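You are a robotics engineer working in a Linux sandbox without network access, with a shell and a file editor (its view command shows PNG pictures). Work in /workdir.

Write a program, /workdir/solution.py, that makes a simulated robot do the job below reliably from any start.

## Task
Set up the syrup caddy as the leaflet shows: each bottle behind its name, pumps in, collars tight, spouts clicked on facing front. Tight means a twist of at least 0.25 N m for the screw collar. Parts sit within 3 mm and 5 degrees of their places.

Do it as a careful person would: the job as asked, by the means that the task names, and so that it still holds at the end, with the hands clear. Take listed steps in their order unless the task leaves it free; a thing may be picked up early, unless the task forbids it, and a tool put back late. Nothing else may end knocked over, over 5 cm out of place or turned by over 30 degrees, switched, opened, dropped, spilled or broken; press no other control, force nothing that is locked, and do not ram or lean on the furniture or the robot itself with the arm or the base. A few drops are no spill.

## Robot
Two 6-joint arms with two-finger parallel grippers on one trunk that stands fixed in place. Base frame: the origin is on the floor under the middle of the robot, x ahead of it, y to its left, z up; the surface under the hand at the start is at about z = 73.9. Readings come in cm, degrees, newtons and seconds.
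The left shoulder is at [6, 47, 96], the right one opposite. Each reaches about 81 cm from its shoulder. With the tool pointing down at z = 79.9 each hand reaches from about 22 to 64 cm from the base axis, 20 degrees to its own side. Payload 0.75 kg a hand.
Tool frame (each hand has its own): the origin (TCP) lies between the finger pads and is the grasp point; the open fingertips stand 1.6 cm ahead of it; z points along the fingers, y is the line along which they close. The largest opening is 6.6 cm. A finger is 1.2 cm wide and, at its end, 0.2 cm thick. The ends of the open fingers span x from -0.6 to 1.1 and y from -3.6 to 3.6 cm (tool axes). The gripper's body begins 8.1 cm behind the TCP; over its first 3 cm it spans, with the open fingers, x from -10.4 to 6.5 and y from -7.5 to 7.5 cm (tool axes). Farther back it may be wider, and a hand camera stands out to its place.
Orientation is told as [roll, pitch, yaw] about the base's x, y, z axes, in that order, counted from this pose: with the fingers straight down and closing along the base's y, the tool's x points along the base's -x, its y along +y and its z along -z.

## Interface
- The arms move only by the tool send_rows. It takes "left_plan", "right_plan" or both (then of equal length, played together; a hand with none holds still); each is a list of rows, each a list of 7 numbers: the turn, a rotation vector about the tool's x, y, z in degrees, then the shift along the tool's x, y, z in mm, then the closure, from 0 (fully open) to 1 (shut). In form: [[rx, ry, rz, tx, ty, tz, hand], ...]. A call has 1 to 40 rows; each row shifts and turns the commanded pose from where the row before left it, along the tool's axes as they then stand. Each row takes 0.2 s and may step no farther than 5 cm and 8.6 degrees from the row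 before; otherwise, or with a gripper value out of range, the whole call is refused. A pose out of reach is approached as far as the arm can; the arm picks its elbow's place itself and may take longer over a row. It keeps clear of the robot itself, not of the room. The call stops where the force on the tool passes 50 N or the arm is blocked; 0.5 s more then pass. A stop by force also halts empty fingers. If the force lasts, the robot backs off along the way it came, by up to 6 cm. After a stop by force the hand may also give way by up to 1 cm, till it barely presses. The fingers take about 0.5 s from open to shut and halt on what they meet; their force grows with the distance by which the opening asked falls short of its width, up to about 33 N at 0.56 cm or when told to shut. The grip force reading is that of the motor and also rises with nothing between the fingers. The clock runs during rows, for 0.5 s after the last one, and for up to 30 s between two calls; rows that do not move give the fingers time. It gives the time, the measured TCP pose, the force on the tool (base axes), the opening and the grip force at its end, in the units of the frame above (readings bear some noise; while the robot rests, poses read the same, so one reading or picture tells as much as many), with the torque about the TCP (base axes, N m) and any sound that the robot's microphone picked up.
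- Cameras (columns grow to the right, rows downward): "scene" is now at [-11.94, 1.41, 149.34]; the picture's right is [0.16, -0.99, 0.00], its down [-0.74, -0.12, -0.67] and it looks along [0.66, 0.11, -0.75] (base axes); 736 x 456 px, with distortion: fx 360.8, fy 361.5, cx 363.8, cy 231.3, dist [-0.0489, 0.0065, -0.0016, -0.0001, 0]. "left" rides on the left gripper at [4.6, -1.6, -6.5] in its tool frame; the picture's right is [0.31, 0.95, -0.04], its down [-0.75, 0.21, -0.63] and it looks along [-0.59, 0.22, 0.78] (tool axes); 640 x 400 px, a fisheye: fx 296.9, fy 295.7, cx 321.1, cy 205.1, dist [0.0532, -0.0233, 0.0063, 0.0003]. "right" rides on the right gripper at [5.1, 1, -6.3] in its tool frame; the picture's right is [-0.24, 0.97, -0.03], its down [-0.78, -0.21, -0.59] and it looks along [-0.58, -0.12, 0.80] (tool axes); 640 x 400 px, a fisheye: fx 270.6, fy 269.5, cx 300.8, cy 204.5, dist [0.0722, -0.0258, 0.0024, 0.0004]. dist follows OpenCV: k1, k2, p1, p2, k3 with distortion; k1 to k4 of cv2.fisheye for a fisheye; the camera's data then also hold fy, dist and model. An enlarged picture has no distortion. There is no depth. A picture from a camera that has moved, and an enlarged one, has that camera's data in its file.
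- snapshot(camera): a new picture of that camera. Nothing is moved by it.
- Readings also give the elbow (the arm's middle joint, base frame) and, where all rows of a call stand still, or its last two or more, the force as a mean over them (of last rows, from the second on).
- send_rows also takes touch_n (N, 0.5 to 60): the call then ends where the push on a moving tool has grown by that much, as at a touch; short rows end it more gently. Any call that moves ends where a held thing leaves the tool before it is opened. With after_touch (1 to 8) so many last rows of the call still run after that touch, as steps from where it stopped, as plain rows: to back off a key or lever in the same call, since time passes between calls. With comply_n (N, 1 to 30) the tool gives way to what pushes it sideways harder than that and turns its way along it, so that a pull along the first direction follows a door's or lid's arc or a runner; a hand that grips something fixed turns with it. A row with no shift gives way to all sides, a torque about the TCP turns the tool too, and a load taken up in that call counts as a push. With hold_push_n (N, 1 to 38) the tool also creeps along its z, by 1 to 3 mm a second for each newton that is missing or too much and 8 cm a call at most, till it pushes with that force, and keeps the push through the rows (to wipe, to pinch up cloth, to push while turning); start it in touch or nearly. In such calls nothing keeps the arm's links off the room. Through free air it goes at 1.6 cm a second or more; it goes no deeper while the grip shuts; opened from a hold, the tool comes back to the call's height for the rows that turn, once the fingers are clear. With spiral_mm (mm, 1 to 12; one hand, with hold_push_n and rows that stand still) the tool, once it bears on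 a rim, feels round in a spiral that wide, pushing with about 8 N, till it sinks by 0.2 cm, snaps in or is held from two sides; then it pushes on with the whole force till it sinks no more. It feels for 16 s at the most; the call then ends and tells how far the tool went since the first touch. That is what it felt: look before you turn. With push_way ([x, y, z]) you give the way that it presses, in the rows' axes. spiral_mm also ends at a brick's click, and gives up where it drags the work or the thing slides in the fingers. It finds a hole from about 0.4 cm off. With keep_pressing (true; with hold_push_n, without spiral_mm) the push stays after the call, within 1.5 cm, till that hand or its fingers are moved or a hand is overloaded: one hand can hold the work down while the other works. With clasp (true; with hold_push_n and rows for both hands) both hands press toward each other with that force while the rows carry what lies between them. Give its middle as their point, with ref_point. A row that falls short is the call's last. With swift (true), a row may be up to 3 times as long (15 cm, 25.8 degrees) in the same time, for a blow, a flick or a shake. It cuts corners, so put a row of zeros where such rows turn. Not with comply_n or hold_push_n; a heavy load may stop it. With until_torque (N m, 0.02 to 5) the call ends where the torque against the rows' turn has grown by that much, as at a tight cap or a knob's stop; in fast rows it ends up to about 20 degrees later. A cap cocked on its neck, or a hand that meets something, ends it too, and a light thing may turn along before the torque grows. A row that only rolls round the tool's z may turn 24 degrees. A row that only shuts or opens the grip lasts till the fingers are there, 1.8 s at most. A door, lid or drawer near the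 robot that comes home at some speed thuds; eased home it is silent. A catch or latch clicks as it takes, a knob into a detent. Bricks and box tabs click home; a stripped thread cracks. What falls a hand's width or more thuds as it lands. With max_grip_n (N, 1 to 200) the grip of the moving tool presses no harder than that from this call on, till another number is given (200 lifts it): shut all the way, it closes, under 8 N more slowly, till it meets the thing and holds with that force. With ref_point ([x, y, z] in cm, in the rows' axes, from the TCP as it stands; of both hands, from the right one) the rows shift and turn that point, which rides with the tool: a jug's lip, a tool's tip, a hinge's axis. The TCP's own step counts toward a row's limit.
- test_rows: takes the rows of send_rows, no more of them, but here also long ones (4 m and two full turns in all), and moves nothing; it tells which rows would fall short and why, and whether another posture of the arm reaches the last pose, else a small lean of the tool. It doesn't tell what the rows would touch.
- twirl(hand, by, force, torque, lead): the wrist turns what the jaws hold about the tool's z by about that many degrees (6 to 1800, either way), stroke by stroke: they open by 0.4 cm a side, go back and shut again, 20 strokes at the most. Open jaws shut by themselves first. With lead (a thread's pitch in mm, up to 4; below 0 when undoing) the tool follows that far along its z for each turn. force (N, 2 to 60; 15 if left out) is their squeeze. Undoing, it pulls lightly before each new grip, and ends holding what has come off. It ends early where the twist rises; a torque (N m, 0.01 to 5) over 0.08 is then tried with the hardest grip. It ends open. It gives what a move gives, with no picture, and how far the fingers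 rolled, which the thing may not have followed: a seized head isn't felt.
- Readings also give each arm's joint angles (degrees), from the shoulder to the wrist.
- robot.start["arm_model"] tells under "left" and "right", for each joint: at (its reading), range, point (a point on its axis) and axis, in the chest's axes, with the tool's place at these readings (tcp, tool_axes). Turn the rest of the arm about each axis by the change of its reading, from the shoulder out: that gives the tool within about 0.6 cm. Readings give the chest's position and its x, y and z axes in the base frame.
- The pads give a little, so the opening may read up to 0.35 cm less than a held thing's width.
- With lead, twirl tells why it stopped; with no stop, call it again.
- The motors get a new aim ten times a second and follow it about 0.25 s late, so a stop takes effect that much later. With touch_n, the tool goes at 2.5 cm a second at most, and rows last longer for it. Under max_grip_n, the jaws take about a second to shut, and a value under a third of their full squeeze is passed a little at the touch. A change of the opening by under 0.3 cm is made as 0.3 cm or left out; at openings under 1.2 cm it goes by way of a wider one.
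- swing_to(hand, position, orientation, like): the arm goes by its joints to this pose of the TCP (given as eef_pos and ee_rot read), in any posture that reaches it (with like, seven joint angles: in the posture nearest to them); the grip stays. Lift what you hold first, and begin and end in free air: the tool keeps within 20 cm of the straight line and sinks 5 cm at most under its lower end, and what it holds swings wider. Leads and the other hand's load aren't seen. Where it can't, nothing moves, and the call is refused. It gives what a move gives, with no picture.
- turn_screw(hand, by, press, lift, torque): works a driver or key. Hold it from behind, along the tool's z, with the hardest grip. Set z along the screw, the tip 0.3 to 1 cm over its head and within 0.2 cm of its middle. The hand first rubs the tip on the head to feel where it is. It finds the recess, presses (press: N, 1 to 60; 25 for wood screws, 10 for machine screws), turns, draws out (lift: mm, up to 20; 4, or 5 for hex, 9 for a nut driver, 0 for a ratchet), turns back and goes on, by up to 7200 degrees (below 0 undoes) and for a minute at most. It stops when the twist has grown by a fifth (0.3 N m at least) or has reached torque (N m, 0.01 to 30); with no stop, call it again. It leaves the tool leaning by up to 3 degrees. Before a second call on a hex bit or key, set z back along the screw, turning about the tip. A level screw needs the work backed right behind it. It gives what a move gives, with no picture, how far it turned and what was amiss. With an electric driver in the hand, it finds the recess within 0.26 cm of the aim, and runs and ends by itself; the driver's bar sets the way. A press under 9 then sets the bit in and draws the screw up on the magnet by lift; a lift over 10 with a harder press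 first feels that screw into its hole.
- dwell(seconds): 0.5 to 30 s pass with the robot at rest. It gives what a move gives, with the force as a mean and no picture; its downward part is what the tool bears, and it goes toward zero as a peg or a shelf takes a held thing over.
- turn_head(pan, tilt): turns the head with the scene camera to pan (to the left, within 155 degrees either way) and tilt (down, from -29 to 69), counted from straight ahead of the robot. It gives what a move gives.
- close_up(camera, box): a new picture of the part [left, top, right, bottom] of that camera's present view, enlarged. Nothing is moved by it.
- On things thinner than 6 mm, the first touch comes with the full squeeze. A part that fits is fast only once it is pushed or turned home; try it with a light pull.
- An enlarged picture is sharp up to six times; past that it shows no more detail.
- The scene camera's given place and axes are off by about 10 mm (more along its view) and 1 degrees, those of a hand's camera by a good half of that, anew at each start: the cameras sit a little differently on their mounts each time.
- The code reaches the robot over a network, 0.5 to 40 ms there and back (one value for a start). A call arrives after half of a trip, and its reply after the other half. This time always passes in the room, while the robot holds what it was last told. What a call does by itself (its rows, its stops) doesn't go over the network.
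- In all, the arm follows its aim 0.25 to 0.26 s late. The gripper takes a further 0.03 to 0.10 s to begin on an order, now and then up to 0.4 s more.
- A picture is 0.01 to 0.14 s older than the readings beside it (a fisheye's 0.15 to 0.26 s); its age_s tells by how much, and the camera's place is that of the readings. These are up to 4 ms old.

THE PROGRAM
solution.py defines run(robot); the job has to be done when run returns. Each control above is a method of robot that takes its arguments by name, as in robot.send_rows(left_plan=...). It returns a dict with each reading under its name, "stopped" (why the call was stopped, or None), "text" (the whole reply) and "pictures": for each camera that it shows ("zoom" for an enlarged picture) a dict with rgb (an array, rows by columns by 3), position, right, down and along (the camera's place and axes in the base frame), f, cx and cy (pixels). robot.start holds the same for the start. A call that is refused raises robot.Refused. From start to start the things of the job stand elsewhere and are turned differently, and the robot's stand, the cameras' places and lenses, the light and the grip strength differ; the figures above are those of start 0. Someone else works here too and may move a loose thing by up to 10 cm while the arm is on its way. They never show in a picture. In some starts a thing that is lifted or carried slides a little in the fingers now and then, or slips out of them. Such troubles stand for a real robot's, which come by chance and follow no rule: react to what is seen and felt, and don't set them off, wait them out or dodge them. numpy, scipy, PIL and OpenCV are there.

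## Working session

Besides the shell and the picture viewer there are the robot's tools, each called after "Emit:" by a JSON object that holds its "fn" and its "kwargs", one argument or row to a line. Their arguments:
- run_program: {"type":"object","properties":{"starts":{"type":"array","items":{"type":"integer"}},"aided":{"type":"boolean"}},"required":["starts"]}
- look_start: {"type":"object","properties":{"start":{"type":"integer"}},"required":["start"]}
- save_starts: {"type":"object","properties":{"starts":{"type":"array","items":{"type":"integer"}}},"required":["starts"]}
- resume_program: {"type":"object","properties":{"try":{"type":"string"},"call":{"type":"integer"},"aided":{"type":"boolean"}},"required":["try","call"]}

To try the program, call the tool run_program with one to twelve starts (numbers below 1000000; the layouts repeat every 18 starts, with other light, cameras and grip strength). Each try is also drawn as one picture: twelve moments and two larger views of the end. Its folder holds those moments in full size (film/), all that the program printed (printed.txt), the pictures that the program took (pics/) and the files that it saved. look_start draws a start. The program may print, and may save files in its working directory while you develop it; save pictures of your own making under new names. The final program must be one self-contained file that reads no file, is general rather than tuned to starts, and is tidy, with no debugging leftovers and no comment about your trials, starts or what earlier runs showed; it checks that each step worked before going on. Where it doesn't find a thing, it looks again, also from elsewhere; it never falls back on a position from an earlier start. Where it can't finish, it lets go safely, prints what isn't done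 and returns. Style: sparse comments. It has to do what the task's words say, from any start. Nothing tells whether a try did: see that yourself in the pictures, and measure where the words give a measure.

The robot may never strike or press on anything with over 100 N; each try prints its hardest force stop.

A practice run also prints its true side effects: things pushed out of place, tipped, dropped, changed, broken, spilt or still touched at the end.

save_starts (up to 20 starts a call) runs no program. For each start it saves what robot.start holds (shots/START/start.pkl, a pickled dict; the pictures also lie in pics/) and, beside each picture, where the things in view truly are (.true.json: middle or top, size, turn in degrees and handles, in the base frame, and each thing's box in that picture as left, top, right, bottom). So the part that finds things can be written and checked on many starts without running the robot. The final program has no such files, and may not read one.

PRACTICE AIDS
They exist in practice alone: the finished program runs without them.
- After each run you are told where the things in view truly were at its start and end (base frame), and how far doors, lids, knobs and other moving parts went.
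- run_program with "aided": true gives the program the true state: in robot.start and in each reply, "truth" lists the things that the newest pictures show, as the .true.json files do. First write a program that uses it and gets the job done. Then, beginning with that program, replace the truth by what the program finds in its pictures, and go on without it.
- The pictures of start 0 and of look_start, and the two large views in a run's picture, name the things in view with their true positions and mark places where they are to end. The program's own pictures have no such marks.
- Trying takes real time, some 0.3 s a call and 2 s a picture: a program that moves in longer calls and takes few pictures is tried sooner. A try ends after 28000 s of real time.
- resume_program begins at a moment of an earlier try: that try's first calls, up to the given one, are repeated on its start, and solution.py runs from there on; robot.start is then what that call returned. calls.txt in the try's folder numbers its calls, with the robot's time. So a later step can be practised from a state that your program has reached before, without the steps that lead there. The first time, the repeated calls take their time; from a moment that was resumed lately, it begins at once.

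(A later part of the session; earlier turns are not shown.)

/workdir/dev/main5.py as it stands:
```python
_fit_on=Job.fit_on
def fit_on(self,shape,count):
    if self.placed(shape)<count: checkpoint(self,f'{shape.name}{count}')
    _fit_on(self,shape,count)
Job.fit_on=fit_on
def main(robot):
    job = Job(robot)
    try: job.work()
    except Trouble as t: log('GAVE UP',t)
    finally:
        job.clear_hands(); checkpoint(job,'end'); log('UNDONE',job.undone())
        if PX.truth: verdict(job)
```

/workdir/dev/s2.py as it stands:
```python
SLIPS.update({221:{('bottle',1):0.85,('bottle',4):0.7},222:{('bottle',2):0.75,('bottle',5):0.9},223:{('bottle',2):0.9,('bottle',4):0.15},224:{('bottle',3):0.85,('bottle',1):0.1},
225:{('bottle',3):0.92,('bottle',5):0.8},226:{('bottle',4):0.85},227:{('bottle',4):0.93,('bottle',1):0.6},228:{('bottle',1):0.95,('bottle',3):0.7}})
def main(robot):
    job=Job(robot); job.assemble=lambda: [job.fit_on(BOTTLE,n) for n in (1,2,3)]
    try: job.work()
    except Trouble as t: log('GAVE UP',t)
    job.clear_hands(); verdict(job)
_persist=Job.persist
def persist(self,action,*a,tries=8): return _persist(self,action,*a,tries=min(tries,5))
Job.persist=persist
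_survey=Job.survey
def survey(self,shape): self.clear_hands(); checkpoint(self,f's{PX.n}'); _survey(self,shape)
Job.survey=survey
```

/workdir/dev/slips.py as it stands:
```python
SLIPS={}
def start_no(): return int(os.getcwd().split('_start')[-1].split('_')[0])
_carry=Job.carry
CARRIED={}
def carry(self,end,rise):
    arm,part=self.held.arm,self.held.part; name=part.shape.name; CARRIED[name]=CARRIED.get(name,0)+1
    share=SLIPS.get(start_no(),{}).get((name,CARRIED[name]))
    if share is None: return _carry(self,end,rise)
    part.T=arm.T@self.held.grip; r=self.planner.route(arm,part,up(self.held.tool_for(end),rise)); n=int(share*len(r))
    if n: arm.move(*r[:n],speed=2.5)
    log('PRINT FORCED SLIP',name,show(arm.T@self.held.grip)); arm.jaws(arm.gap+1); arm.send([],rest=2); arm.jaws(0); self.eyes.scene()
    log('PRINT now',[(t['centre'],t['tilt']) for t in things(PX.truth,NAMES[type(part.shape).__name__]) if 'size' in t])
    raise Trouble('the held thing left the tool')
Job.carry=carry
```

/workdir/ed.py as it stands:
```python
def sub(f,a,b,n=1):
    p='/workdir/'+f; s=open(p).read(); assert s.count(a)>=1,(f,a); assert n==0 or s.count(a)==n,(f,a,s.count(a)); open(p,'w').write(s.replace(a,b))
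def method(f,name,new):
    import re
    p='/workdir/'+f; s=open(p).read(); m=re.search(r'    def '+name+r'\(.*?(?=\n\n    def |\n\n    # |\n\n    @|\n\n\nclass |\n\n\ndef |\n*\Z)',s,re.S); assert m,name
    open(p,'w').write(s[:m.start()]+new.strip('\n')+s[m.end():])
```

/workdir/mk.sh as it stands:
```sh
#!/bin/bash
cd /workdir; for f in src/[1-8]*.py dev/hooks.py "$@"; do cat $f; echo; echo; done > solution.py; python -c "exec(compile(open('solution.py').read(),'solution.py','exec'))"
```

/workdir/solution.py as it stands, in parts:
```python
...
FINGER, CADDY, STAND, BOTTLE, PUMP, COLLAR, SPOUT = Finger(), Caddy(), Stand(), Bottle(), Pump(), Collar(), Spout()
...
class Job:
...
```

Emit:
{"fn": "run_program", "kwargs": {
  "starts": [221,222,223,224,225,226,227,228],
  "aided": true
}}

```text
start 221: the program ran to its end; ended at 273 s after 173 calls; force stops 0; side effects: none; picture: runs/033_start221/film.png
truly, at the start (base frame, cm): syrup caddy middle [54.0, -10.2, 76.3], turned -72.0 degrees; palm sugar syrup bottle middle [50.0, 17.7, 80.2], turned -151.0 degrees; syrup pump middle [60.4, -33.0, 81.5], turned 53.0 degrees; rose syrup bottle middle [53.4, 25.8, 80.2], turned -110.0 degrees; syrup pump middle [59.9, -38.7, 81.5], turned -96.0 degrees; melon syrup bottle middle [47.8, 11.0, 80.2], turned 67.0 degrees; syrup pump middle [59.4, -44.4, 81.5], turned -28.0 degrees; screw collar middle [56.3, -32.4, 75.5], turned 21.0 degrees; pump spout middle [48.8, -32.5, 75.9], turned 83.0 degrees; screw collar middle [52.2, -38.9, 75.5], turned -78.0 degrees; pump spout middle [46.5, -37.6, 75.9], turned -169.0 degrees; screw collar middle [53.3, -45.8, 75.5], turned 147.0 degrees; pump spout middle [48.3, -43.0, 75.9], turned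 121.0 degrees; bottle board middle [51.0, 18.0, 74.5], turned -103.0 degrees; pump stand middle [53.6, -38.2, 79.2], turned -95.0 degrees
truly, at the end (base frame, cm): syrup caddy middle [29.4, -7.9, 76.3], turned -89.0 degrees; palm sugar syrup bottle middle [50.0, 17.7, 80.2], turned -151.0 degrees; syrup pump middle [60.4, -33.0, 81.5], turned 53.0 degrees; rose syrup bottle middle [53.4, 25.8, 80.2], turned -110.0 degrees; syrup pump middle [59.9, -38.7, 81.5], turned -96.0 degrees; melon syrup bottle middle [47.8, 11.0, 80.2], turned 67.0 degrees; syrup pump middle [59.4, -44.4, 81.5], turned -28.0 degrees; screw collar middle [56.3, -32.4, 75.5], turned 21.0 degrees; pump spout middle [48.8, -32.5, 75.9], turned 83.0 degrees; screw collar middle [52.2, -38.9, 75.5], turned -78.0 degrees; pump spout middle [46.5, -37.6, 75.9], turned -169.0 degrees; screw collar middle [53.3, -45.8, 75.5], turned 147.0 degrees; pump spout middle [48.3, -43.0, 75.9], turned 121.0 degrees; napkin middle [45.9, 43.3, 75.8], its own corners [[46.2, 41.4, 73.9], [50.6, 34.3, 75.0], [48.4, 32.6, 73.9], [34.8, 51.2, 74.0]], 31% lying open; pump stand middle [53.6, -38.2, 79.2], turned -95.0 degrees

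start 222: the program ran to its end; ended at 250 s after 167 calls; force stops 0; side effects: none; picture: runs/033_start222/film.png
truly, at the start (base frame, cm): syrup caddy middle [56.1, -9.1, 77.4], turned -73.0 degrees; palm sugar syrup bottle middle [52.9, 10.4, 81.6], turned -51.0 degrees; syrup pump middle [59.7, -28.3, 83.1], turned -44.0 degrees; rose syrup bottle middle [49.2, 25.8, 81.6], turned -124.0 degrees; syrup pump middle [61.4, -34.2, 83.1], turned -172.0 degrees; melon syrup bottle middle [50.8, 18.2, 81.6], turned -147.0 degrees; syrup pump middle [63.2, -40.2, 83.1], turned -47.0 degrees; screw collar middle [54.1, -27.7, 76.5], turned 46.0 degrees; pump spout middle [47.2, -31.9, 76.9], turned 94.0 degrees; screw collar middle [56.0, -34.9, 76.5], turned 76.0 degrees; pump spout middle [47.7, -38.7, 76.9], turned -136.0 degrees; screw collar middle [56.4, -43.0, 76.5], turned 146.0 degrees; pump spout middle [49.7, -45.7, 76.9], turned 141.0 degrees; pump stand middle [54.9, -36.1, 80.6], turned -74.0 degrees; bottle board middle [50.8, 18.2, 75.4], turned -78.0 degrees
truly, at the end (base frame, cm): syrup caddy middle [30.6, -7.9, 77.4], turned -90.0 degrees; palm sugar syrup bottle middle [52.9, 10.4, 81.6], turned -51.0 degrees; syrup pump middle [59.7, -28.3, 83.1], turned -44.0 degrees; rose syrup bottle middle [49.2, 25.8, 81.6], turned -124.0 degrees; syrup pump middle [61.4, -34.2, 83.1], turned -172.0 degrees; melon syrup bottle middle [50.8, 18.2, 81.6], turned -147.0 degrees; syrup pump middle [63.2, -40.2, 83.1], turned -47.0 degrees; screw collar middle [54.1, -27.7, 76.5], turned 46.0 degrees; pump spout middle [47.2, -31.9, 76.9], turned 94.0 degrees; screw collar middle [56.0, -34.9, 76.5], turned 76.0 degrees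; pump spout middle [47.7, -38.7, 76.9], turned -136.0 degrees; screw collar middle [56.4, -43.0, 76.5], turned 146.0 degrees; pump spout middle [49.7, -45.7, 76.9], turned 141.0 degrees; napkin middle [49.3, 45.0, 76.7], its own corners [[49.5, 43.2, 74.8], [53.7, 35.9, 75.9], [51.4, 34.3, 74.8], [38.5, 53.3, 74.8]], 31% lying open; pump stand middle [54.9, -36.1, 80.6], turned -74.0 degrees

start 223: the program ran to its end; ended at 212 s after 140 calls; force stops 0; side effects: none; picture: runs/033_start223/film.png
truly, at the start (base frame, cm): syrup caddy middle [52.7, -6.4, 76.1], turned -79.0 degrees; palm sugar syrup bottle middle [49.3, 13.6, 80.2], turned 67.0 degrees; syrup pump middle [62.8, -26.6, 81.6], turned 137.0 degrees; melon syrup bottle middle [49.8, 21.9, 80.2], turned -15.0 degrees; syrup pump middle [62.7, -32.6, 81.6], turned -4.0 degrees; rose syrup bottle middle [53.2, 27.8, 80.2], turned -15.0 degrees; syrup pump middle [62.7, -38.6, 81.6], turned 41.0 degrees; screw collar middle [56.7, -26.6, 75.2], turned -142.0 degrees; pump spout middle [50.2, -26.5, 75.7], turned 90.0 degrees; screw collar middle [58.0, -31.1, 75.2], turned 123.0 degrees; pump spout middle [47.8, -32.2, 75.7], turned -3.0 degrees; screw collar middle [56.6, -36.8, 75.2], turned 31.0 degrees; pump spout middle [47.6, -38.2, 75.7], turned -75.0 degrees; pump stand middle [56.1, -32.6, 79.2], turned -91.0 degrees; bottle board middle [50.3, 20.8, 74.2], turned -115.0 degrees
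truly, at the end (base frame, cm): syrup caddy middle [30.1, -7.4, 76.1], turned -89.0 degrees; palm sugar syrup bottle middle [49.3, 13.6, 80.2], turned 67.0 degrees; syrup pump middle [62.8, -26.6, 81.6], turned 137.0 degrees; melon syrup bottle middle [49.8, 21.9, 80.2], turned -15.0 degrees; syrup pump middle [62.7, -32.6, 81.6], turned -4.0 degrees; rose syrup bottle middle [53.2, 27.8, 80.2], turned -15.0 degrees; syrup pump middle [62.7, -38.6, 81.6], turned 41.0 degrees; screw collar middle [56.7, -26.6, 75.2], turned -142.0 degrees; pump spout middle [50.2, -26.5, 75.7], turned 90.0 degrees; screw collar middle [58.0, -31.1, 75.2], turned 123.0 degrees; pump spout middle [47.8, -32.2, 75.7], turned -3.0 degrees; screw collar middle [56.6, -36.8, 75.2], turned 31.0 degrees; pump spout middle [47.6, -38.2, 75.7], turned -75.0 degrees; napkin middle [46.7, 48.6, 75.5], its own corners [[47.0, 46.7, 73.6], [51.6, 39.7, 74.7], [49.4, 37.9, 73.6], [35.4, 56.2, 73.6]], 31% lying open

start 224: the program ran to its end; ended at 222 s after 143 calls; force stops 0; side effects: none; picture: runs/033_start224/film.png
truly, at the start (base frame, cm): syrup caddy middle [58.8, -5.4, 76.3], turned -90.0 degrees; palm sugar syrup bottle middle [56.2, 24.3, 80.4], turned 105.0 degrees; syrup pump middle [63.8, -24.7, 81.8], turned 104.0 degrees; rose syrup bottle middle [55.3, 31.9, 80.4], turned -157.0 degrees; syrup pump middle [63.7, -30.5, 81.8], turned 161.0 degrees; melon syrup bottle middle [53.1, 16.0, 80.4], turned 168.0 degrees; syrup pump middle [63.6, -36.3, 81.8], turned -95.0 degrees; screw collar middle [55.2, -23.3, 75.5], turned 113.0 degrees; pump spout middle [49.9, -25.1, 76.0], turned 145.0 degrees; screw collar middle [57.9, -29.4, 75.5],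 turned 72.0 degrees; pump spout middle [51.4, -30.2, 76.0], turned -43.0 degrees; screw collar middle [56.0, -34.6, 75.5], turned -33.0 degrees; pump spout middle [50.5, -36.8, 76.0], turned 8.0 degrees; pump stand middle [57.3, -30.4, 79.4], turned -91.0 degrees; bottle board middle [54.9, 24.7, 74.5], turned -100.0 degrees
truly, at the end (base frame, cm): syrup caddy middle [30.1, -7.8, 76.3], turned -91.0 degrees; palm sugar syrup bottle middle [56.2, 24.3, 80.4], turned 105.0 degrees; syrup pump middle [63.8, -24.7, 81.8], turned 104.0 degrees; rose syrup bottle middle [55.3, 31.9, 80.4], turned -157.0 degrees; syrup pump middle [63.7, -30.5, 81.8], turned 161.0 degrees; melon syrup bottle middle [53.1, 16.0, 80.4], turned 168.0 degrees; syrup pump middle [63.6, -36.3, 81.8], turned -95.0 degrees; screw collar middle [55.2, -23.3, 75.5], turned 113.0 degrees; pump spout middle [49.9, -25.1, 76.0], turned 145.0 degrees; screw collar middle [57.9, -29.4, 75.5], turned 72.0 degrees; pump spout middle [51.4, -30.2, 76.0], turned -43.0 degrees; screw collar middle [56.0, -34.6, 75.5], turned -33.0 degrees; pump spout middle [50.5, -36.8, 76.0], turned 8.0 degrees; napkin middle [48.7, 50.0, 75.9], its own corners [[49.0, 48.2, 74.0], [53.6, 41.1, 75.0], [51.4, 39.4, 74.0], [37.5, 57.7, 74.0]], 31% lying open

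start 225: the program ran to its end; ended at 216 s after 140 calls; force stops 0; side effects: none; picture: runs/033_start225/film.png
truly, at the start (base frame, cm): syrup caddy middle [52.7, -10.5, 75.8], turned -82.0 degrees; rose syrup bottle middle [56.9, 10.6, 80.2], turned -94.0 degrees; syrup pump middle [58.9, -30.3, 81.8], turned -156.0 degrees; melon syrup bottle middle [57.2, 25.6, 80.5], turned -75.0 degrees; syrup pump middle [59.8, -36.7, 81.8], turned 140.0 degrees; palm sugar syrup bottle middle [58.0, 18.0, 80.2], turned 71.0 degrees; syrup pump middle [60.7, -43.0, 81.8], turned 54.0 degrees; screw collar middle [52.4, -31.3, 74.9], turned 111.0 degrees; pump spout middle [44.7, -32.3, 75.4], turned 93.0 degrees; screw collar middle [53.5, -36.4, 74.9], turned 148.0 degrees; pump spout middle [44.7, -38.2, 75.4], turned -159.0 degrees; screw collar middle [52.9, -46.3, 74.9], turned 155.0 degrees; pump spout middle [46.7, -44.3, 75.4], turned 111.0 degrees; pump stand middle [52.8, -37.7, 79.1], turned -82.0 degrees; bottle board middle [57.2, 17.2, 73.8], turned -99.0 degrees
truly, at the end (base frame, cm): syrup caddy middle [30.7, -7.7, 75.8], turned -90.0 degrees; rose syrup bottle middle [56.9, 10.6, 80.2], turned -94.0 degrees; syrup pump middle [58.9, -30.3, 81.8], turned -156.0 degrees; melon syrup bottle middle [57.2, 25.6, 80.5], turned -75.0 degrees; syrup pump middle [59.8, -36.7, 81.8], turned 140.0 degrees; palm sugar syrup bottle middle [58.0, 18.0, 80.2], turned 71.0 degrees; syrup pump middle [60.7, -43.0, 81.8], turned 54.0 degrees; screw collar middle [52.4, -31.3, 74.9], turned 111.0 degrees; pump spout middle [44.7, -32.3, 75.4], turned 93.0 degrees; screw collar middle [53.5, -36.4, 74.9], turned 148.0 degrees; pump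 spout middle [44.7, -38.2, 75.4], turned -159.0 degrees; screw collar middle [52.9, -46.3, 74.9], turned 155.0 degrees; pump spout middle [46.7, -44.3, 75.4], turned 111.0 degrees; napkin middle [52.8, 42.8, 75.1], its own corners [[52.9, 41.0, 73.2], [56.7, 33.5, 74.2], [54.3, 32.0, 73.2], [42.5, 51.7, 73.2]], 31% lying open; pump stand middle [52.8, -37.7, 79.1], turned -82.0 degrees

start 226: the program ran to its end; ended at 212 s after 139 calls; force stops 0; side effects: none; picture: runs/033_start226/film.png
truly, at the start (base frame, cm): syrup caddy middle [50.3, -5.0, 76.2], turned -64.0 degrees; rose syrup bottle middle [53.2, 30.3, 80.3], turned 28.0 degrees; syrup pump middle [60.1, -25.2, 81.8], turned -130.0 degrees; melon syrup bottle middle [53.5, 22.4, 80.3], turned 100.0 degrees; syrup pump middle [61.7, -31.0, 81.8], turned -81.0 degrees; palm sugar syrup bottle middle [51.1, 15.8, 80.3], turned -102.0 degrees; syrup pump middle [63.2, -36.9, 81.8], turned 51.0 degrees; screw collar middle [53.7, -25.1, 75.3], turned -60.0 degrees; pump spout middle [47.8, -28.4, 75.8], turned 105.0 degrees; screw collar middle [57.0, -30.0, 75.3], turned -12.0 degrees; pump spout middle [47.1, -34.5, 75.8], turned 30.0 degrees; screw collar middle [58.2, -37.7, 75.3], turned -114.0 degrees; pump spout middle [51.9, -39.7, 75.8], turned 131.0 degrees; bottle board middle [52.1, 23.0, 74.3], turned -98.0 degrees; pump stand middle [55.2, -32.7, 79.3], turned -75.0 degrees
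truly, at the end (base frame, cm): syrup caddy middle [30.9, -7.7, 76.2], turned -90.0 degrees; rose syrup bottle middle [53.2, 30.3, 80.3], turned 28.0 degrees; syrup pump middle [60.1, -25.2, 81.8], turned -130.0 degrees; melon syrup bottle middle [53.5, 22.4, 80.3], turned 100.0 degrees; syrup pump middle [61.7, -31.0, 81.8], turned -81.0 degrees; palm sugar syrup bottle middle [51.1, 15.8, 80.3], turned -102.0 degrees; syrup pump middle [63.2, -36.9, 81.8], turned 51.0 degrees; screw collar middle [53.7, -25.1, 75.3], turned -60.0 degrees; pump spout middle [47.8, -28.4, 75.8], turned 105.0 degrees; screw collar middle [57.0, -30.0, 75.3], turned -12.0 degrees; pump spout middle [47.1, -34.5, 75.8], turned 30.0 degrees; screw collar middle [58.2, -37.7, 75.3], turned -114.0 degrees; pump spout middle [51.9, -39.7, 75.8], turned 131.0 degrees; napkin middle [48.5, 48.2, 75.6], its own corners [[48.8, 46.4, 73.7], [53.0, 39.1, 74.7], [50.7, 37.5, 73.7], [37.6, 56.4, 73.7]], 31% lying open

start 227: the program ran to its end; ended at 214 s after 140 calls; force stops 0; side effects: none; picture: runs/033_start227/film.png
truly, at the start (base frame, cm): syrup caddy middle [52.2, -1.1, 77.2], turned -98.0 degrees; rose syrup bottle middle [55.4, 20.2, 81.5], turned 127.0 degrees; syrup pump middle [59.4, -22.1, 83.2], turned -123.0 degrees; melon syrup bottle middle [51.0, 26.2, 81.5], turned -159.0 degrees; syrup pump middle [61.1, -28.3, 83.2], turned -43.0 degrees; palm sugar syrup bottle middle [49.0, 33.9, 81.5], turned 175.0 degrees; syrup pump middle [62.8, -34.5, 83.2], turned 51.0 degrees; screw collar middle [53.4, -25.1, 76.3], turned -172.0 degrees; pump spout middle [45.3, -25.5, 76.8], turned 97.0 degrees; screw collar middle [54.7, -31.5, 76.3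], turned 85.0 degrees; pump spout middle [47.3, -31.0, 76.8], turned -128.0 degrees; screw collar middle [58.4, -35.9, 76.3], turned -51.0 degrees; pump spout middle [50.2, -36.6, 76.8], turned 102.0 degrees; pump stand middle [54.3, -30.2, 80.5], turned -75.0 degrees
truly, at the end (base frame, cm): syrup caddy middle [30.1, -7.4, 77.2], turned -91.0 degrees; rose syrup bottle middle [55.4, 20.2, 81.5], turned 127.0 degrees; syrup pump middle [59.4, -22.1, 83.2], turned -123.0 degrees; melon syrup bottle middle [51.0, 26.2, 81.5], turned -159.0 degrees; syrup pump middle [61.1, -28.3, 83.2], turned -43.0 degrees; palm sugar syrup bottle middle [49.0, 33.9, 81.5], turned 175.0 degrees; syrup pump middle [62.8, -34.5, 83.2], turned 51.0 degrees; screw collar middle [53.4, -25.1, 76.3], turned -172.0 degrees; pump spout middle [45.3, -25.5, 76.8], turned 97.0 degrees; screw collar middle [54.7, -31.5, 76.3], turned 85.0 degrees; pump spout middle [47.3, -31.0, 76.8], turned -128.0 degrees; screw collar middle [58.4, -35.9, 76.3], turned -51.0 degrees; pump spout middle [50.2, -36.6, 76.8], turned 102.0 degrees; napkin middle [45.8, 51.7, 76.5], its own corners [[46.1, 49.9, 74.6], [50.5, 42.7, 75.6], [48.2, 41.0, 74.6], [34.8, 59.7, 74.6]], 31% lying open

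start 228: the program ran to its end; ended at 275 s after 178 calls; force stops 0; side effects: none; picture: runs/033_start228/film.png
truly, at the start (base frame, cm): syrup caddy middle [53.5, -2.8, 77.1], turned -88.0 degrees; palm sugar syrup bottle middle [52.5, 25.5, 81.0], turned 106.0 degrees; syrup pump middle [65.2, -23.3, 82.4], turned -116.0 degrees; melon syrup bottle middle [49.5, 30.9, 81.0], turned 15.0 degrees; syrup pump middle [64.4, -29.0, 82.4], turned 19.0 degrees; rose syrup bottle middle [52.3, 16.9, 81.0], turned -146.0 degrees; syrup pump middle [63.5, -34.6, 82.4], turned -85.0 degrees; screw collar middle [60.0, -21.6, 76.3], turned 113.0 degrees; pump spout middle [53.1, -18.6, 76.7], turned 155.0 degrees; screw collar middle [58.5, -26.8, 76.3], turned -41.0 degrees; pump spout middle [52.2, -26.2, 76.7], turned 74.0 degrees; screw collar middle [57.6, -34.6, 76.3], turned 123.0 degrees; pump spout middle [52.5, -31.4, 76.7], turned 90.0 degrees; pump stand middle [58.2, -28.0, 80.1], turned -99.0 degrees; bottle board middle [51.6, 25.2, 75.3], turned -75.0 degrees
truly, at the end (base frame, cm): syrup caddy middle [30.4, -8.1, 77.1], turned -90.0 degrees; palm sugar syrup bottle middle [52.5, 25.5, 81.0], turned 106.0 degrees; syrup pump middle [65.2, -23.3, 82.4], turned -116.0 degrees; melon syrup bottle middle [49.5, 30.9, 81.0], turned 15.0 degrees; syrup pump middle [64.4, -29.0, 82.4], turned 19.0 degrees; rose syrup bottle middle [52.3, 16.9, 81.0], turned -146.0 degrees; syrup pump middle [63.5, -34.6, 82.4], turned -85.0 degrees; screw collar middle [60.0, -21.6, 76.3], turned 113.0 degrees; pump spout middle [53.1, -18.6, 76.7], turned 155.0 degrees; screw collar middle [58.5, -26.8, 76.3], turned -41.0 degrees; pump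 spout middle [52.2, -26.2, 76.7], turned 74.0 degrees; screw collar middle [57.6, -34.6, 76.3], turned 123.0 degrees; pump spout middle [52.5, -31.4, 76.7], turned 90.0 degrees; napkin middle [45.9, 51.2, 76.7], its own corners [[46.2, 49.4, 74.8], [51.0, 42.5, 75.8], [48.8, 40.6, 74.8], [34.4, 58.6, 74.8]], 31% lying open
```

```bash
cd /workdir; tail -2 runs/033_start223/log.txt | rev | cut -c1-260 | rev
```

```text
bash: rev: command not found
bash: rev: command not found
```

```bash
cd /workdir && tail -c 330 runs/033_start223/log.txt
```

```text
ime_s'] if 'time_s' in PX.last else None,PX.start0))) ~~~~~^^^^^^^^^^^^^^^^^^^^^^^^^^^^^^^^^^^^^^^^^^^^^^^^^^^^^^^^^^^^^^^^^^^^^^^^^ File "solution.py", line 2224, in dumps f=io.BytesIO(); P(f).dump(x); return f.getvalue() ~~~~~~~~~^^^ AttributeError: Can't get local object 'main.<locals>.<lambda>'
140 END real 294.89 cpu 36.96
```

```bash
cd /workdir && python - <<'E'
from ed import *
sub('dev/s2.py',"def main(robot):\n    job=Job(robot); job.assemble=lambda: [job.fit_on(BOTTLE,n) for n in (1,2,3)]","Job.assemble=lambda job: [job.fit_on(BOTTLE,n) for n in (1,2,3)]\ndef main(robot):\n    job=Job(robot)")
E
./mk.sh dev/main5.py dev/slips.py dev/s2.py; rm -rf runs/033_*; python -m pyflakes solution.py 2>/dev/null | head
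```

```text
(no output)
```

Emit:
{"fn": "run_program", "kwargs": {
  "starts": [221,222,223,224,225,226,227,228],
  "aided": true
}}

```text
start 221: the program ran to its end; ended at 605 s after 352 calls; force stops 0; side effects: none; picture: runs/034_start221/film.png
truly, at the start (base frame, cm): syrup caddy middle [54.0, -10.2, 76.3], turned -72.0 degrees; palm sugar syrup bottle middle [50.0, 17.7, 80.2], turned -151.0 degrees; syrup pump middle [60.4, -33.0, 81.5], turned 53.0 degrees; rose syrup bottle middle [53.4, 25.8, 80.2], turned -110.0 degrees; syrup pump middle [59.9, -38.7, 81.5], turned -96.0 degrees; melon syrup bottle middle [47.8, 11.0, 80.2], turned 67.0 degrees; syrup pump middle [59.4, -44.4, 81.5], turned -28.0 degrees; screw collar middle [56.3, -32.4, 75.5], turned 21.0 degrees; pump spout middle [48.8, -32.5, 75.9], turned 83.0 degrees; screw collar middle [52.2, -38.9, 75.5], turned -78.0 degrees; pump spout middle [46.5, -37.6, 75.9], turned -169.0 degrees; screw collar middle [53.3, -45.8, 75.5], turned 147.0 degrees; pump spout middle [48.3, -43.0, 75.9], turned 121.0 degrees; bottle board middle [51.0, 18.0, 74.5], turned -103.0 degrees; pump stand middle [53.6, -38.2, 79.2], turned -95.0 degrees
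truly, at the end (base frame, cm): syrup caddy middle [30.2, -8.4, 76.3], turned -90.0 degrees; palm sugar syrup bottle middle [49.9, 17.6, 80.2], turned -151.0 degrees; syrup pump middle [60.4, -33.0, 81.5], turned 53.0 degrees; rose syrup bottle middle [40.8, 2.3, 76.3], turned 164.0 degrees; syrup pump middle [59.9, -38.7, 81.5], turned -96.0 degrees; melon syrup bottle middle [58.4, -8.1, 76.3], turned -167.0 degrees; syrup pump middle [59.4, -44.4, 81.5], turned -28.0 degrees; screw collar middle [56.3, -32.4, 75.5], turned 21.0 degrees; pump spout middle [48.8, -32.5, 75.9], turned 83.0 degrees; screw collar middle [52.2, -38.9, 75.5], turned -78.0 degrees; pump spout middle [46.5, -37.6, 75.9], turned -169.0 degrees; screw collar middle [53.3, -45.8, 75.5], turned 147.0 degrees; pump spout middle [48.3, -43.0, 75.9], turned 121.0 degrees; napkin middle [45.8, 43.3, 75.6], its own corners [[46.2, 41.4, 73.9], [49.9, 34.3, 74.5], [46.9, 31.9, 73.9], [34.9, 51.2, 73.9]], 31% lying open; pump stand middle [53.6, -38.2, 79.2], turned -95.0 degrees

start 222: the program ran to its end; ended at 674 s after 436 calls; force stops 0; side effects: none; picture: runs/034_start222/film.png
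truly, at the start (base frame, cm): syrup caddy middle [56.1, -9.1, 77.4], turned -73.0 degrees; palm sugar syrup bottle middle [52.9, 10.4, 81.6], turned -51.0 degrees; syrup pump middle [59.7, -28.3, 83.1], turned -44.0 degrees; rose syrup bottle middle [49.2, 25.8, 81.6], turned -124.0 degrees; syrup pump middle [61.4, -34.2, 83.1], turned -172.0 degrees; melon syrup bottle middle [50.8, 18.2, 81.6], turned -147.0 degrees; syrup pump middle [63.2, -40.2, 83.1], turned -47.0 degrees; screw collar middle [54.1, -27.7, 76.5], turned 46.0 degrees; pump spout middle [47.2, -31.9, 76.9], turned 94.0 degrees; screw collar middle [56.0, -34.9, 76.5], turned 76.0 degrees; pump spout middle [47.7, -38.7, 76.9], turned -136.0 degrees; screw collar middle [56.4, -43.0, 76.5], turned 146.0 degrees; pump spout middle [49.7, -45.7, 76.9], turned 141.0 degrees; pump stand middle [54.9, -36.1, 80.6], turned -74.0 degrees; bottle board middle [50.8, 18.2, 75.4], turned -78.0 degrees
truly, at the end (base frame, cm): syrup caddy middle [30.4, -8.0, 77.4], turned -90.0 degrees; palm sugar syrup bottle middle [30.5, 0.0, 81.8], turned -91.0 degrees; syrup pump middle [59.7, -28.3, 83.1], turned -44.0 degrees; rose syrup bottle middle [30.5, -8.1, 81.8], turned 180.0 degrees; syrup pump middle [61.4, -34.2, 83.1], turned -172.0 degrees; melon syrup bottle middle [30.3, -16.0, 81.8], turned 1.0 degrees; syrup pump middle [63.2, -40.2, 83.1], turned -47.0 degrees; screw collar middle [54.1, -27.7, 76.5], turned 46.0 degrees; pump spout middle [47.2, -31.9, 76.9], turned 94.0 degrees; screw collar middle [56.0, -34.9, 76.5], turned 76.0 degrees; pump spout middle [47.7, -38.7, 76.9], turned -136.0 degrees; screw collar middle [56.4, -43.0, 76.5], turned 146.0 degrees; pump spout middle [49.7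, -45.7, 76.9], turned 141.0 degrees; napkin middle [49.3, 45.0, 76.7], its own corners [[49.5, 43.2, 74.8], [53.7, 35.9, 75.9], [51.4, 34.3, 74.8], [38.5, 53.3, 74.8]], 31% lying open; pump stand middle [54.9, -36.1, 80.6], turned -74.0 degrees

start 223: the program ran to its end; ended at 759 s after 480 calls; force stops 0; side effects: none; picture: runs/034_start223/film.png
truly, at the start (base frame, cm): syrup caddy middle [52.7, -6.4, 76.1], turned -79.0 degrees; palm sugar syrup bottle middle [49.3, 13.6, 80.2], turned 67.0 degrees; syrup pump middle [62.8, -26.6, 81.6], turned 137.0 degrees; melon syrup bottle middle [49.8, 21.9, 80.2], turned -15.0 degrees; syrup pump middle [62.7, -32.6, 81.6], turned -4.0 degrees; rose syrup bottle middle [53.2, 27.8, 80.2], turned -15.0 degrees; syrup pump middle [62.7, -38.6, 81.6], turned 41.0 degrees; screw collar middle [56.7, -26.6, 75.2], turned -142.0 degrees; pump spout middle [50.2, -26.5, 75.7], turned 90.0 degrees; screw collar middle [58.0, -31.1, 75.2], turned 123.0 degrees; pump spout middle [47.8, -32.2, 75.7], turned -3.0 degrees; screw collar middle [56.6, -36.8, 75.2], turned 31.0 degrees; pump spout middle [47.6, -38.2, 75.7], turned -75.0 degrees; pump stand middle [56.1, -32.6, 79.2], turned -91.0 degrees; bottle board middle [50.3, 20.8, 74.2], turned -115.0 degrees
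truly, at the end (base frame, cm): syrup caddy middle [29.8, -7.3, 76.1], turned -88.0 degrees; palm sugar syrup bottle middle [29.6, 0.5, 80.4], turned 2.0 degrees; syrup pump middle [62.8, -26.6, 81.6], turned 137.0 degrees; melon syrup bottle middle [29.7, -7.4, 80.4], turned -89.0 degrees; syrup pump middle [62.7, -32.6, 81.6], turned -4.0 degrees; rose syrup bottle middle [30.1, -15.2, 80.4], turned -178.0 degrees; syrup pump middle [62.7, -38.6, 81.6], turned 41.0 degrees; screw collar middle [56.7, -26.6, 75.2], turned -142.0 degrees; pump spout middle [50.2, -26.5, 75.7], turned 90.0 degrees; screw collar middle [58.0, -31.1, 75.2], turned 123.0 degrees; pump spout middle [47.8, -32.2, 75.7], turned -3.0 degrees; screw collar middle [56.6, -36.8, 75.2], turned 31.0 degrees; pump spout middle [47.6, -38.2, 75.7], turned -75.0 degrees; napkin middle [46.7, 48.6, 75.5], its own corners [[47.0, 46.7, 73.6], [51.6, 39.7, 74.7], [49.4, 37.9, 73.6], [35.4, 56.2, 73.6]], 31% lying open

start 224: the program ran to its end; ended at 841 s after 548 calls; force stops 0; side effects: none; picture: runs/034_start224/film.png
truly, at the start (base frame, cm): syrup caddy middle [58.8, -5.4, 76.3], turned -90.0 degrees; palm sugar syrup bottle middle [56.2, 24.3, 80.4], turned 105.0 degrees; syrup pump middle [63.8, -24.7, 81.8], turned 104.0 degrees; rose syrup bottle middle [55.3, 31.9, 80.4], turned -157.0 degrees; syrup pump middle [63.7, -30.5, 81.8], turned 161.0 degrees; melon syrup bottle middle [53.1, 16.0, 80.4], turned 168.0 degrees; syrup pump middle [63.6, -36.3, 81.8], turned -95.0 degrees; screw collar middle [55.2, -23.3, 75.5], turned 113.0 degrees; pump spout middle [49.9, -25.1, 76.0], turned 145.0 degrees; screw collar middle [57.9, -29.4, 75.5],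 turned 72.0 degrees; pump spout middle [51.4, -30.2, 76.0], turned -43.0 degrees; screw collar middle [56.0, -34.6, 75.5], turned -33.0 degrees; pump spout middle [50.5, -36.8, 76.0], turned 8.0 degrees; pump stand middle [57.3, -30.4, 79.4], turned -91.0 degrees; bottle board middle [54.9, 24.7, 74.5], turned -100.0 degrees
truly, at the end (base frame, cm): syrup caddy middle [30.3, -7.8, 76.3], turned -90.0 degrees; palm sugar syrup bottle middle [30.3, -0.2, 80.5], turned 90.0 degrees; syrup pump middle [63.8, -24.7, 81.8], turned 104.0 degrees; rose syrup bottle middle [30.3, -7.8, 80.5], turned -177.0 degrees; syrup pump middle [63.7, -30.5, 81.8], turned 161.0 degrees; melon syrup bottle middle [30.3, -15.4, 80.5], turned -178.0 degrees; syrup pump middle [63.6, -36.3, 81.8], turned -95.0 degrees; screw collar middle [55.2, -23.3, 75.5], turned 113.0 degrees; pump spout middle [49.9, -25.1, 76.0], turned 145.0 degrees; screw collar middle [57.9, -29.4, 75.5], turned 72.0 degrees; pump spout middle [51.4, -30.2, 76.0], turned -43.0 degrees; screw collar middle [56.0, -34.6, 75.5], turned -33.0 degrees; pump spout middle [50.5, -36.8, 76.0], turned 8.0 degrees; napkin middle [48.7, 50.0, 75.9], its own corners [[49.0, 48.2, 74.0], [53.6, 41.1, 75.0], [51.4, 39.4, 74.0], [37.5, 57.7, 74.0]], 31% lying open

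start 225: the program ran to its end; ended at 647 s after 391 calls; force stops 0; side effects: none; picture: runs/034_start225/film.png
truly, at the start (base frame, cm): syrup caddy middle [52.7, -10.5, 75.8], turned -82.0 degrees; rose syrup bottle middle [56.9, 10.6, 80.2], turned -94.0 degrees; syrup pump middle [58.9, -30.3, 81.8], turned -156.0 degrees; melon syrup bottle middle [57.2, 25.6, 80.5], turned -75.0 degrees; syrup pump middle [59.8, -36.7, 81.8], turned 140.0 degrees; palm sugar syrup bottle middle [58.0, 18.0, 80.2], turned 71.0 degrees; syrup pump middle [60.7, -43.0, 81.8], turned 54.0 degrees; screw collar middle [52.4, -31.3, 74.9], turned 111.0 degrees; pump spout middle [44.7, -32.3, 75.4], turned 93.0 degrees; screw collar middle [53.5, -36.4, 74.9], turned 148.0 degrees; pump spout middle [44.7, -38.2, 75.4], turned -159.0 degrees; screw collar middle [52.9, -46.3, 74.9], turned 155.0 degrees; pump spout middle [46.7, -44.3, 75.4], turned 111.0 degrees; pump stand middle [52.8, -37.7, 79.1], turned -82.0 degrees; bottle board middle [57.2, 17.2, 73.8], turned -99.0 degrees
truly, at the end (base frame, cm): syrup caddy middle [30.7, -7.7, 75.8], turned -89.0 degrees; rose syrup bottle middle [30.5, 0.6, 80.4], turned -89.0 degrees; syrup pump middle [58.9, -30.3, 81.8], turned -156.0 degrees; melon syrup bottle middle [30.7, -7.7, 80.4], turned -88.0 degrees; syrup pump middle [59.8, -36.7, 81.8], turned 140.0 degrees; palm sugar syrup bottle middle [30.8, -16.0, 80.4], turned 92.0 degrees; syrup pump middle [60.7, -43.0, 81.8], turned 54.0 degrees; screw collar middle [52.4, -31.3, 74.9], turned 111.0 degrees; pump spout middle [44.7, -32.3, 75.4], turned 93.0 degrees; screw collar middle [53.5, -36.4, 74.9], turned 148.0 degrees; pump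 spout middle [44.7, -38.2, 75.4], turned -159.0 degrees; screw collar middle [52.9, -46.3, 74.9], turned 155.0 degrees; pump spout middle [46.7, -44.3, 75.4], turned 111.0 degrees; napkin middle [52.8, 42.8, 75.1], its own corners [[52.9, 41.0, 73.2], [56.7, 33.5, 74.2], [54.3, 32.0, 73.2], [42.5, 51.7, 73.2]], 31% lying open; pump stand middle [52.8, -37.7, 79.1], turned -82.0 degrees

start 226: the program ran to its end; ended at 567 s after 365 calls; force stops 0; side effects: none; picture: runs/034_start226/film.png
truly, at the start (base frame, cm): syrup caddy middle [50.3, -5.0, 76.2], turned -64.0 degrees; rose syrup bottle middle [53.2, 30.3, 80.3], turned 28.0 degrees; syrup pump middle [60.1, -25.2, 81.8], turned -130.0 degrees; melon syrup bottle middle [53.5, 22.4, 80.3], turned 100.0 degrees; syrup pump middle [61.7, -31.0, 81.8], turned -81.0 degrees; palm sugar syrup bottle middle [51.1, 15.8, 80.3], turned -102.0 degrees; syrup pump middle [63.2, -36.9, 81.8], turned 51.0 degrees; screw collar middle [53.7, -25.1, 75.3], turned -60.0 degrees; pump spout middle [47.8, -28.4, 75.8], turned 105.0 degrees; screw collar middle [57.0, -30.0, 75.3], turned -12.0 degrees; pump spout middle [47.1, -34.5, 75.8], turned 30.0 degrees; screw collar middle [58.2, -37.7, 75.3], turned -114.0 degrees; pump spout middle [51.9, -39.7, 75.8], turned 131.0 degrees; bottle board middle [52.1, 23.0, 74.3], turned -98.0 degrees; pump stand middle [55.2, -32.7, 79.3], turned -75.0 degrees
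truly, at the end (base frame, cm): syrup caddy middle [31.0, -7.3, 76.2], turned -89.0 degrees; rose syrup bottle middle [30.9, 0.6, 80.5], turned 3.0 degrees; syrup pump middle [60.1, -25.2, 81.8], turned -130.0 degrees; melon syrup bottle middle [31.1, -7.4, 80.5], turned 91.0 degrees; syrup pump middle [61.7, -31.0, 81.8], turned -81.0 degrees; palm sugar syrup bottle middle [31.1, -15.2, 80.5], turned -177.0 degrees; syrup pump middle [63.2, -36.9, 81.8], turned 51.0 degrees; screw collar middle [53.7, -25.1, 75.3], turned -60.0 degrees; pump spout middle [47.8, -28.4, 75.8], turned 105.0 degrees; screw collar middle [57.0, -30.0, 75.3], turned -12.0 degrees; pump spout middle [47.1, -34.5, 75.8], turned 30.0 degrees; screw collar middle [58.2, -37.7, 75.3], turned -114.0 degrees; pump spout middle [51.9, -39.7, 75.8], turned 131.0 degrees; napkin middle [48.5, 48.2, 75.6], its own corners [[48.8, 46.4, 73.7], [53.0, 39.1, 74.7], [50.7, 37.5, 73.7], [37.6, 56.4, 73.7]], 31% lying open

start 227: the program ran to its end; ended at 692 s after 444 calls; force stops 0; side effects: none; picture: runs/034_start227/film.png
truly, at the start (base frame, cm): syrup caddy middle [52.2, -1.1, 77.2], turned -98.0 degrees; rose syrup bottle middle [55.4, 20.2, 81.5], turned 127.0 degrees; syrup pump middle [59.4, -22.1, 83.2], turned -123.0 degrees; melon syrup bottle middle [51.0, 26.2, 81.5], turned -159.0 degrees; syrup pump middle [61.1, -28.3, 83.2], turned -43.0 degrees; palm sugar syrup bottle middle [49.0, 33.9, 81.5], turned 175.0 degrees; syrup pump middle [62.8, -34.5, 83.2], turned 51.0 degrees; screw collar middle [53.4, -25.1, 76.3], turned -172.0 degrees; pump spout middle [45.3, -25.5, 76.8], turned 97.0 degrees; screw collar middle [54.7, -31.5, 76.3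], turned 85.0 degrees; pump spout middle [47.3, -31.0, 76.8], turned -128.0 degrees; screw collar middle [58.4, -35.9, 76.3], turned -51.0 degrees; pump spout middle [50.2, -36.6, 76.8], turned 102.0 degrees; pump stand middle [54.3, -30.2, 80.5], turned -75.0 degrees
truly, at the end (base frame, cm): syrup caddy middle [30.2, -7.3, 77.2], turned -91.0 degrees; rose syrup bottle middle [30.4, 1.0, 81.8], turned 89.0 degrees; syrup pump middle [59.4, -22.1, 83.2], turned -123.0 degrees; melon syrup bottle middle [30.3, -7.4, 81.8], turned 179.0 degrees; syrup pump middle [61.1, -28.3, 83.2], turned -43.0 degrees; palm sugar syrup bottle middle [30.1, -15.5, 81.8], turned 88.0 degrees; syrup pump middle [62.8, -34.5, 83.2], turned 51.0 degrees; screw collar middle [53.4, -25.1, 76.3], turned -172.0 degrees; pump spout middle [45.3, -25.5, 76.8], turned 97.0 degrees; screw collar middle [54.7, -31.5, 76.3], turned 85.0 degrees; pump spout middle [47.3, -31.0, 76.8], turned -128.0 degrees; screw collar middle [58.4, -35.9, 76.3], turned -51.0 degrees; pump spout middle [50.2, -36.6, 76.8], turned 102.0 degrees; napkin middle [45.8, 51.7, 76.5], its own corners [[46.1, 49.9, 74.6], [50.5, 42.7, 75.6], [48.2, 41.0, 74.6], [34.8, 59.7, 74.6]], 31% lying open

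start 228: the program ran to its end; ended at 354 s after 249 calls; force stops 0; side effects: none; picture: runs/034_start228/film.png
truly, at the start (base frame, cm): syrup caddy middle [53.5, -2.8, 77.1], turned -88.0 degrees; palm sugar syrup bottle middle [52.5, 25.5, 81.0], turned 106.0 degrees; syrup pump middle [65.2, -23.3, 82.4], turned -116.0 degrees; melon syrup bottle middle [49.5, 30.9, 81.0], turned 15.0 degrees; syrup pump middle [64.4, -29.0, 82.4], turned 19.0 degrees; rose syrup bottle middle [52.3, 16.9, 81.0], turned -146.0 degrees; syrup pump middle [63.5, -34.6, 82.4], turned -85.0 degrees; screw collar middle [60.0, -21.6, 76.3], turned 113.0 degrees; pump spout middle [53.1, -18.6, 76.7], turned 155.0 degrees; screw collar middle [58.5, -26.8, 76.3], turned -41.0 degrees; pump spout middle [52.2, -26.2, 76.7], turned 74.0 degrees; screw collar middle [57.6, -34.6, 76.3], turned 123.0 degrees; pump spout middle [52.5, -31.4, 76.7], turned 90.0 degrees; pump stand middle [58.2, -28.0, 80.1], turned -99.0 degrees; bottle board middle [51.6, 25.2, 75.3], turned -75.0 degrees
truly, at the end (base frame, cm): syrup caddy middle [30.6, -7.8, 77.1], turned -90.0 degrees; palm sugar syrup bottle middle [52.5, 25.5, 81.0], turned 106.0 degrees; syrup pump middle [65.2, -23.3, 82.4], turned -116.0 degrees; melon syrup bottle middle [31.4, -5.7, 85.0], turned 1.0 degrees; syrup pump middle [64.4, -29.0, 82.4], turned 19.0 degrees; rose syrup bottle middle [52.3, 16.9, 81.0], turned -146.0 degrees; syrup pump middle [63.5, -34.6, 82.4], turned -85.0 degrees; screw collar middle [60.0, -21.6, 76.3], turned 113.0 degrees; pump spout middle [53.1, -18.6, 76.7], turned 155.0 degrees; screw collar middle [58.5, -26.8, 76.3], turned -41.0 degrees; pump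 spout middle [52.2, -26.2, 76.7], turned 74.0 degrees; screw collar middle [57.6, -34.6, 76.3], turned 123.0 degrees; pump spout middle [52.5, -31.4, 76.7], turned 90.0 degrees; napkin middle [45.9, 51.2, 76.7], its own corners [[46.2, 49.4, 74.8], [51.0, 42.5, 75.8], [48.8, 40.6, 74.8], [34.4, 58.6, 74.8]], 31% lying open
```

```bash
cd /workdir && for s in 221 222 223 224 225 226 227 228; do echo "== $s"; grep -E "PRINT|Trace|GAVE|^[0-9]+ seek|SET_DOWN|rake" runs/034_start$s/log.txt | grep -v "held thing left\|FORCED" | sed -e 's/; the commanded.*//' -e 's/Traceback.*\(File.*File.*\)/\1/' -e 's/PRINT //' -e 's/(\[\(4[89]\|5[0-9]\)\.., [123][0-9]\.., 8[01]\..\], [0-5]),\? \?//g' | cut -c1-330 | tr '\n' ';' ; echo; done
```

```text
== 221
167 now [([46.9, -14.6, 76.3], 90)];197 SET_DOWN;272 add_part: the bottle does not go on;273 SET_DOWN;278 now [([58.4, -8.1, 76.3], 90)];337 SET_DOWN;342 add_part: the left arm was stopped: out of reach;343 SET_DOWN;351 GAVE UP the left arm was stopped: out of reach;
== 222
202 SET_DOWN;207 now [([30.4, -8.0, 81.8], 0), ([42.4, 7.7, 77.4], 90)];234 SET_DOWN;311 now [([44.1, -1.9, 77.4], 90), ([30.4, -8.0, 81.8], 0), ([30.3, -15.9, 81.8], 0)];338 SET_DOWN;380 SET_DOWN;
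== 223
203 SET_DOWN;208 now [([29.7, -7.5, 80.4], 0), ([44.9, 8.7, 77.0], 81)];244 SET_DOWN;284 SET_DOWN;288 now [([29.7, -7.5, 80.4], 0), ([42.0, -2.8, 76.1], 90)];315 SET_DOWN;353 SET_DOWN;389 SET_DOWN;
== 224
43 fetch_caddy: the caddy is not where it was seen;195 SET_DOWN;199 now [];231 SET_DOWN;272 now [([45.3, -10.7, 76.3], 90)];300 add_part: the fingers missed the bottle;330 SET_DOWN;405 add_part: the bottle does not go on;406 SET_DOWN;
== 225
199 SET_DOWN;239 now [([30.7, -7.7, 80.4], 0), ([28.4, -16.0, 81.3], 59)];256 seek bottle 14 14.0s;313 now [([48.6, 1.7, 75.8], 90), ([30.7, -7.7, 80.4], 0), ([30.8, -16.0, 80.4], 0)];337 SET_DOWN;
== 226
161 SET_DOWN;274 now [([47.7, 1.5, 76.2], 90), ([31.1, -7.4, 80.5], 0), ([31.1, -15.2, 80.5], 0)];299 SET_DOWN;
== 227
164 SET_DOWN;169 now [([40.9, 16.0, 80.8], 0)];200 add_part: the right arm was stopped: stopped in row 10 (right hand): the arm was blocked;201 SET_DOWN;234 add_part: the right arm was stopped: stopped in row 10 (right hand): the arm was blocked;235 SET_DOWN;275 add_part: the right arm was stopped: stopped in row 28 (right hand): the arm was blocked;276 SET_DOWN;310 SET_DOWN;
== 228
167 now [([31.3, -5.7, 85.0], 0), ];190 add_part: the bottle is not where it was seen;209 add_part: the bottle is not where it was seen;226 add_part: the bottle is not where it was seen;245 add_part: the bottle is not where it was seen;248 GAVE UP the bottle is not where it was seen;
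```

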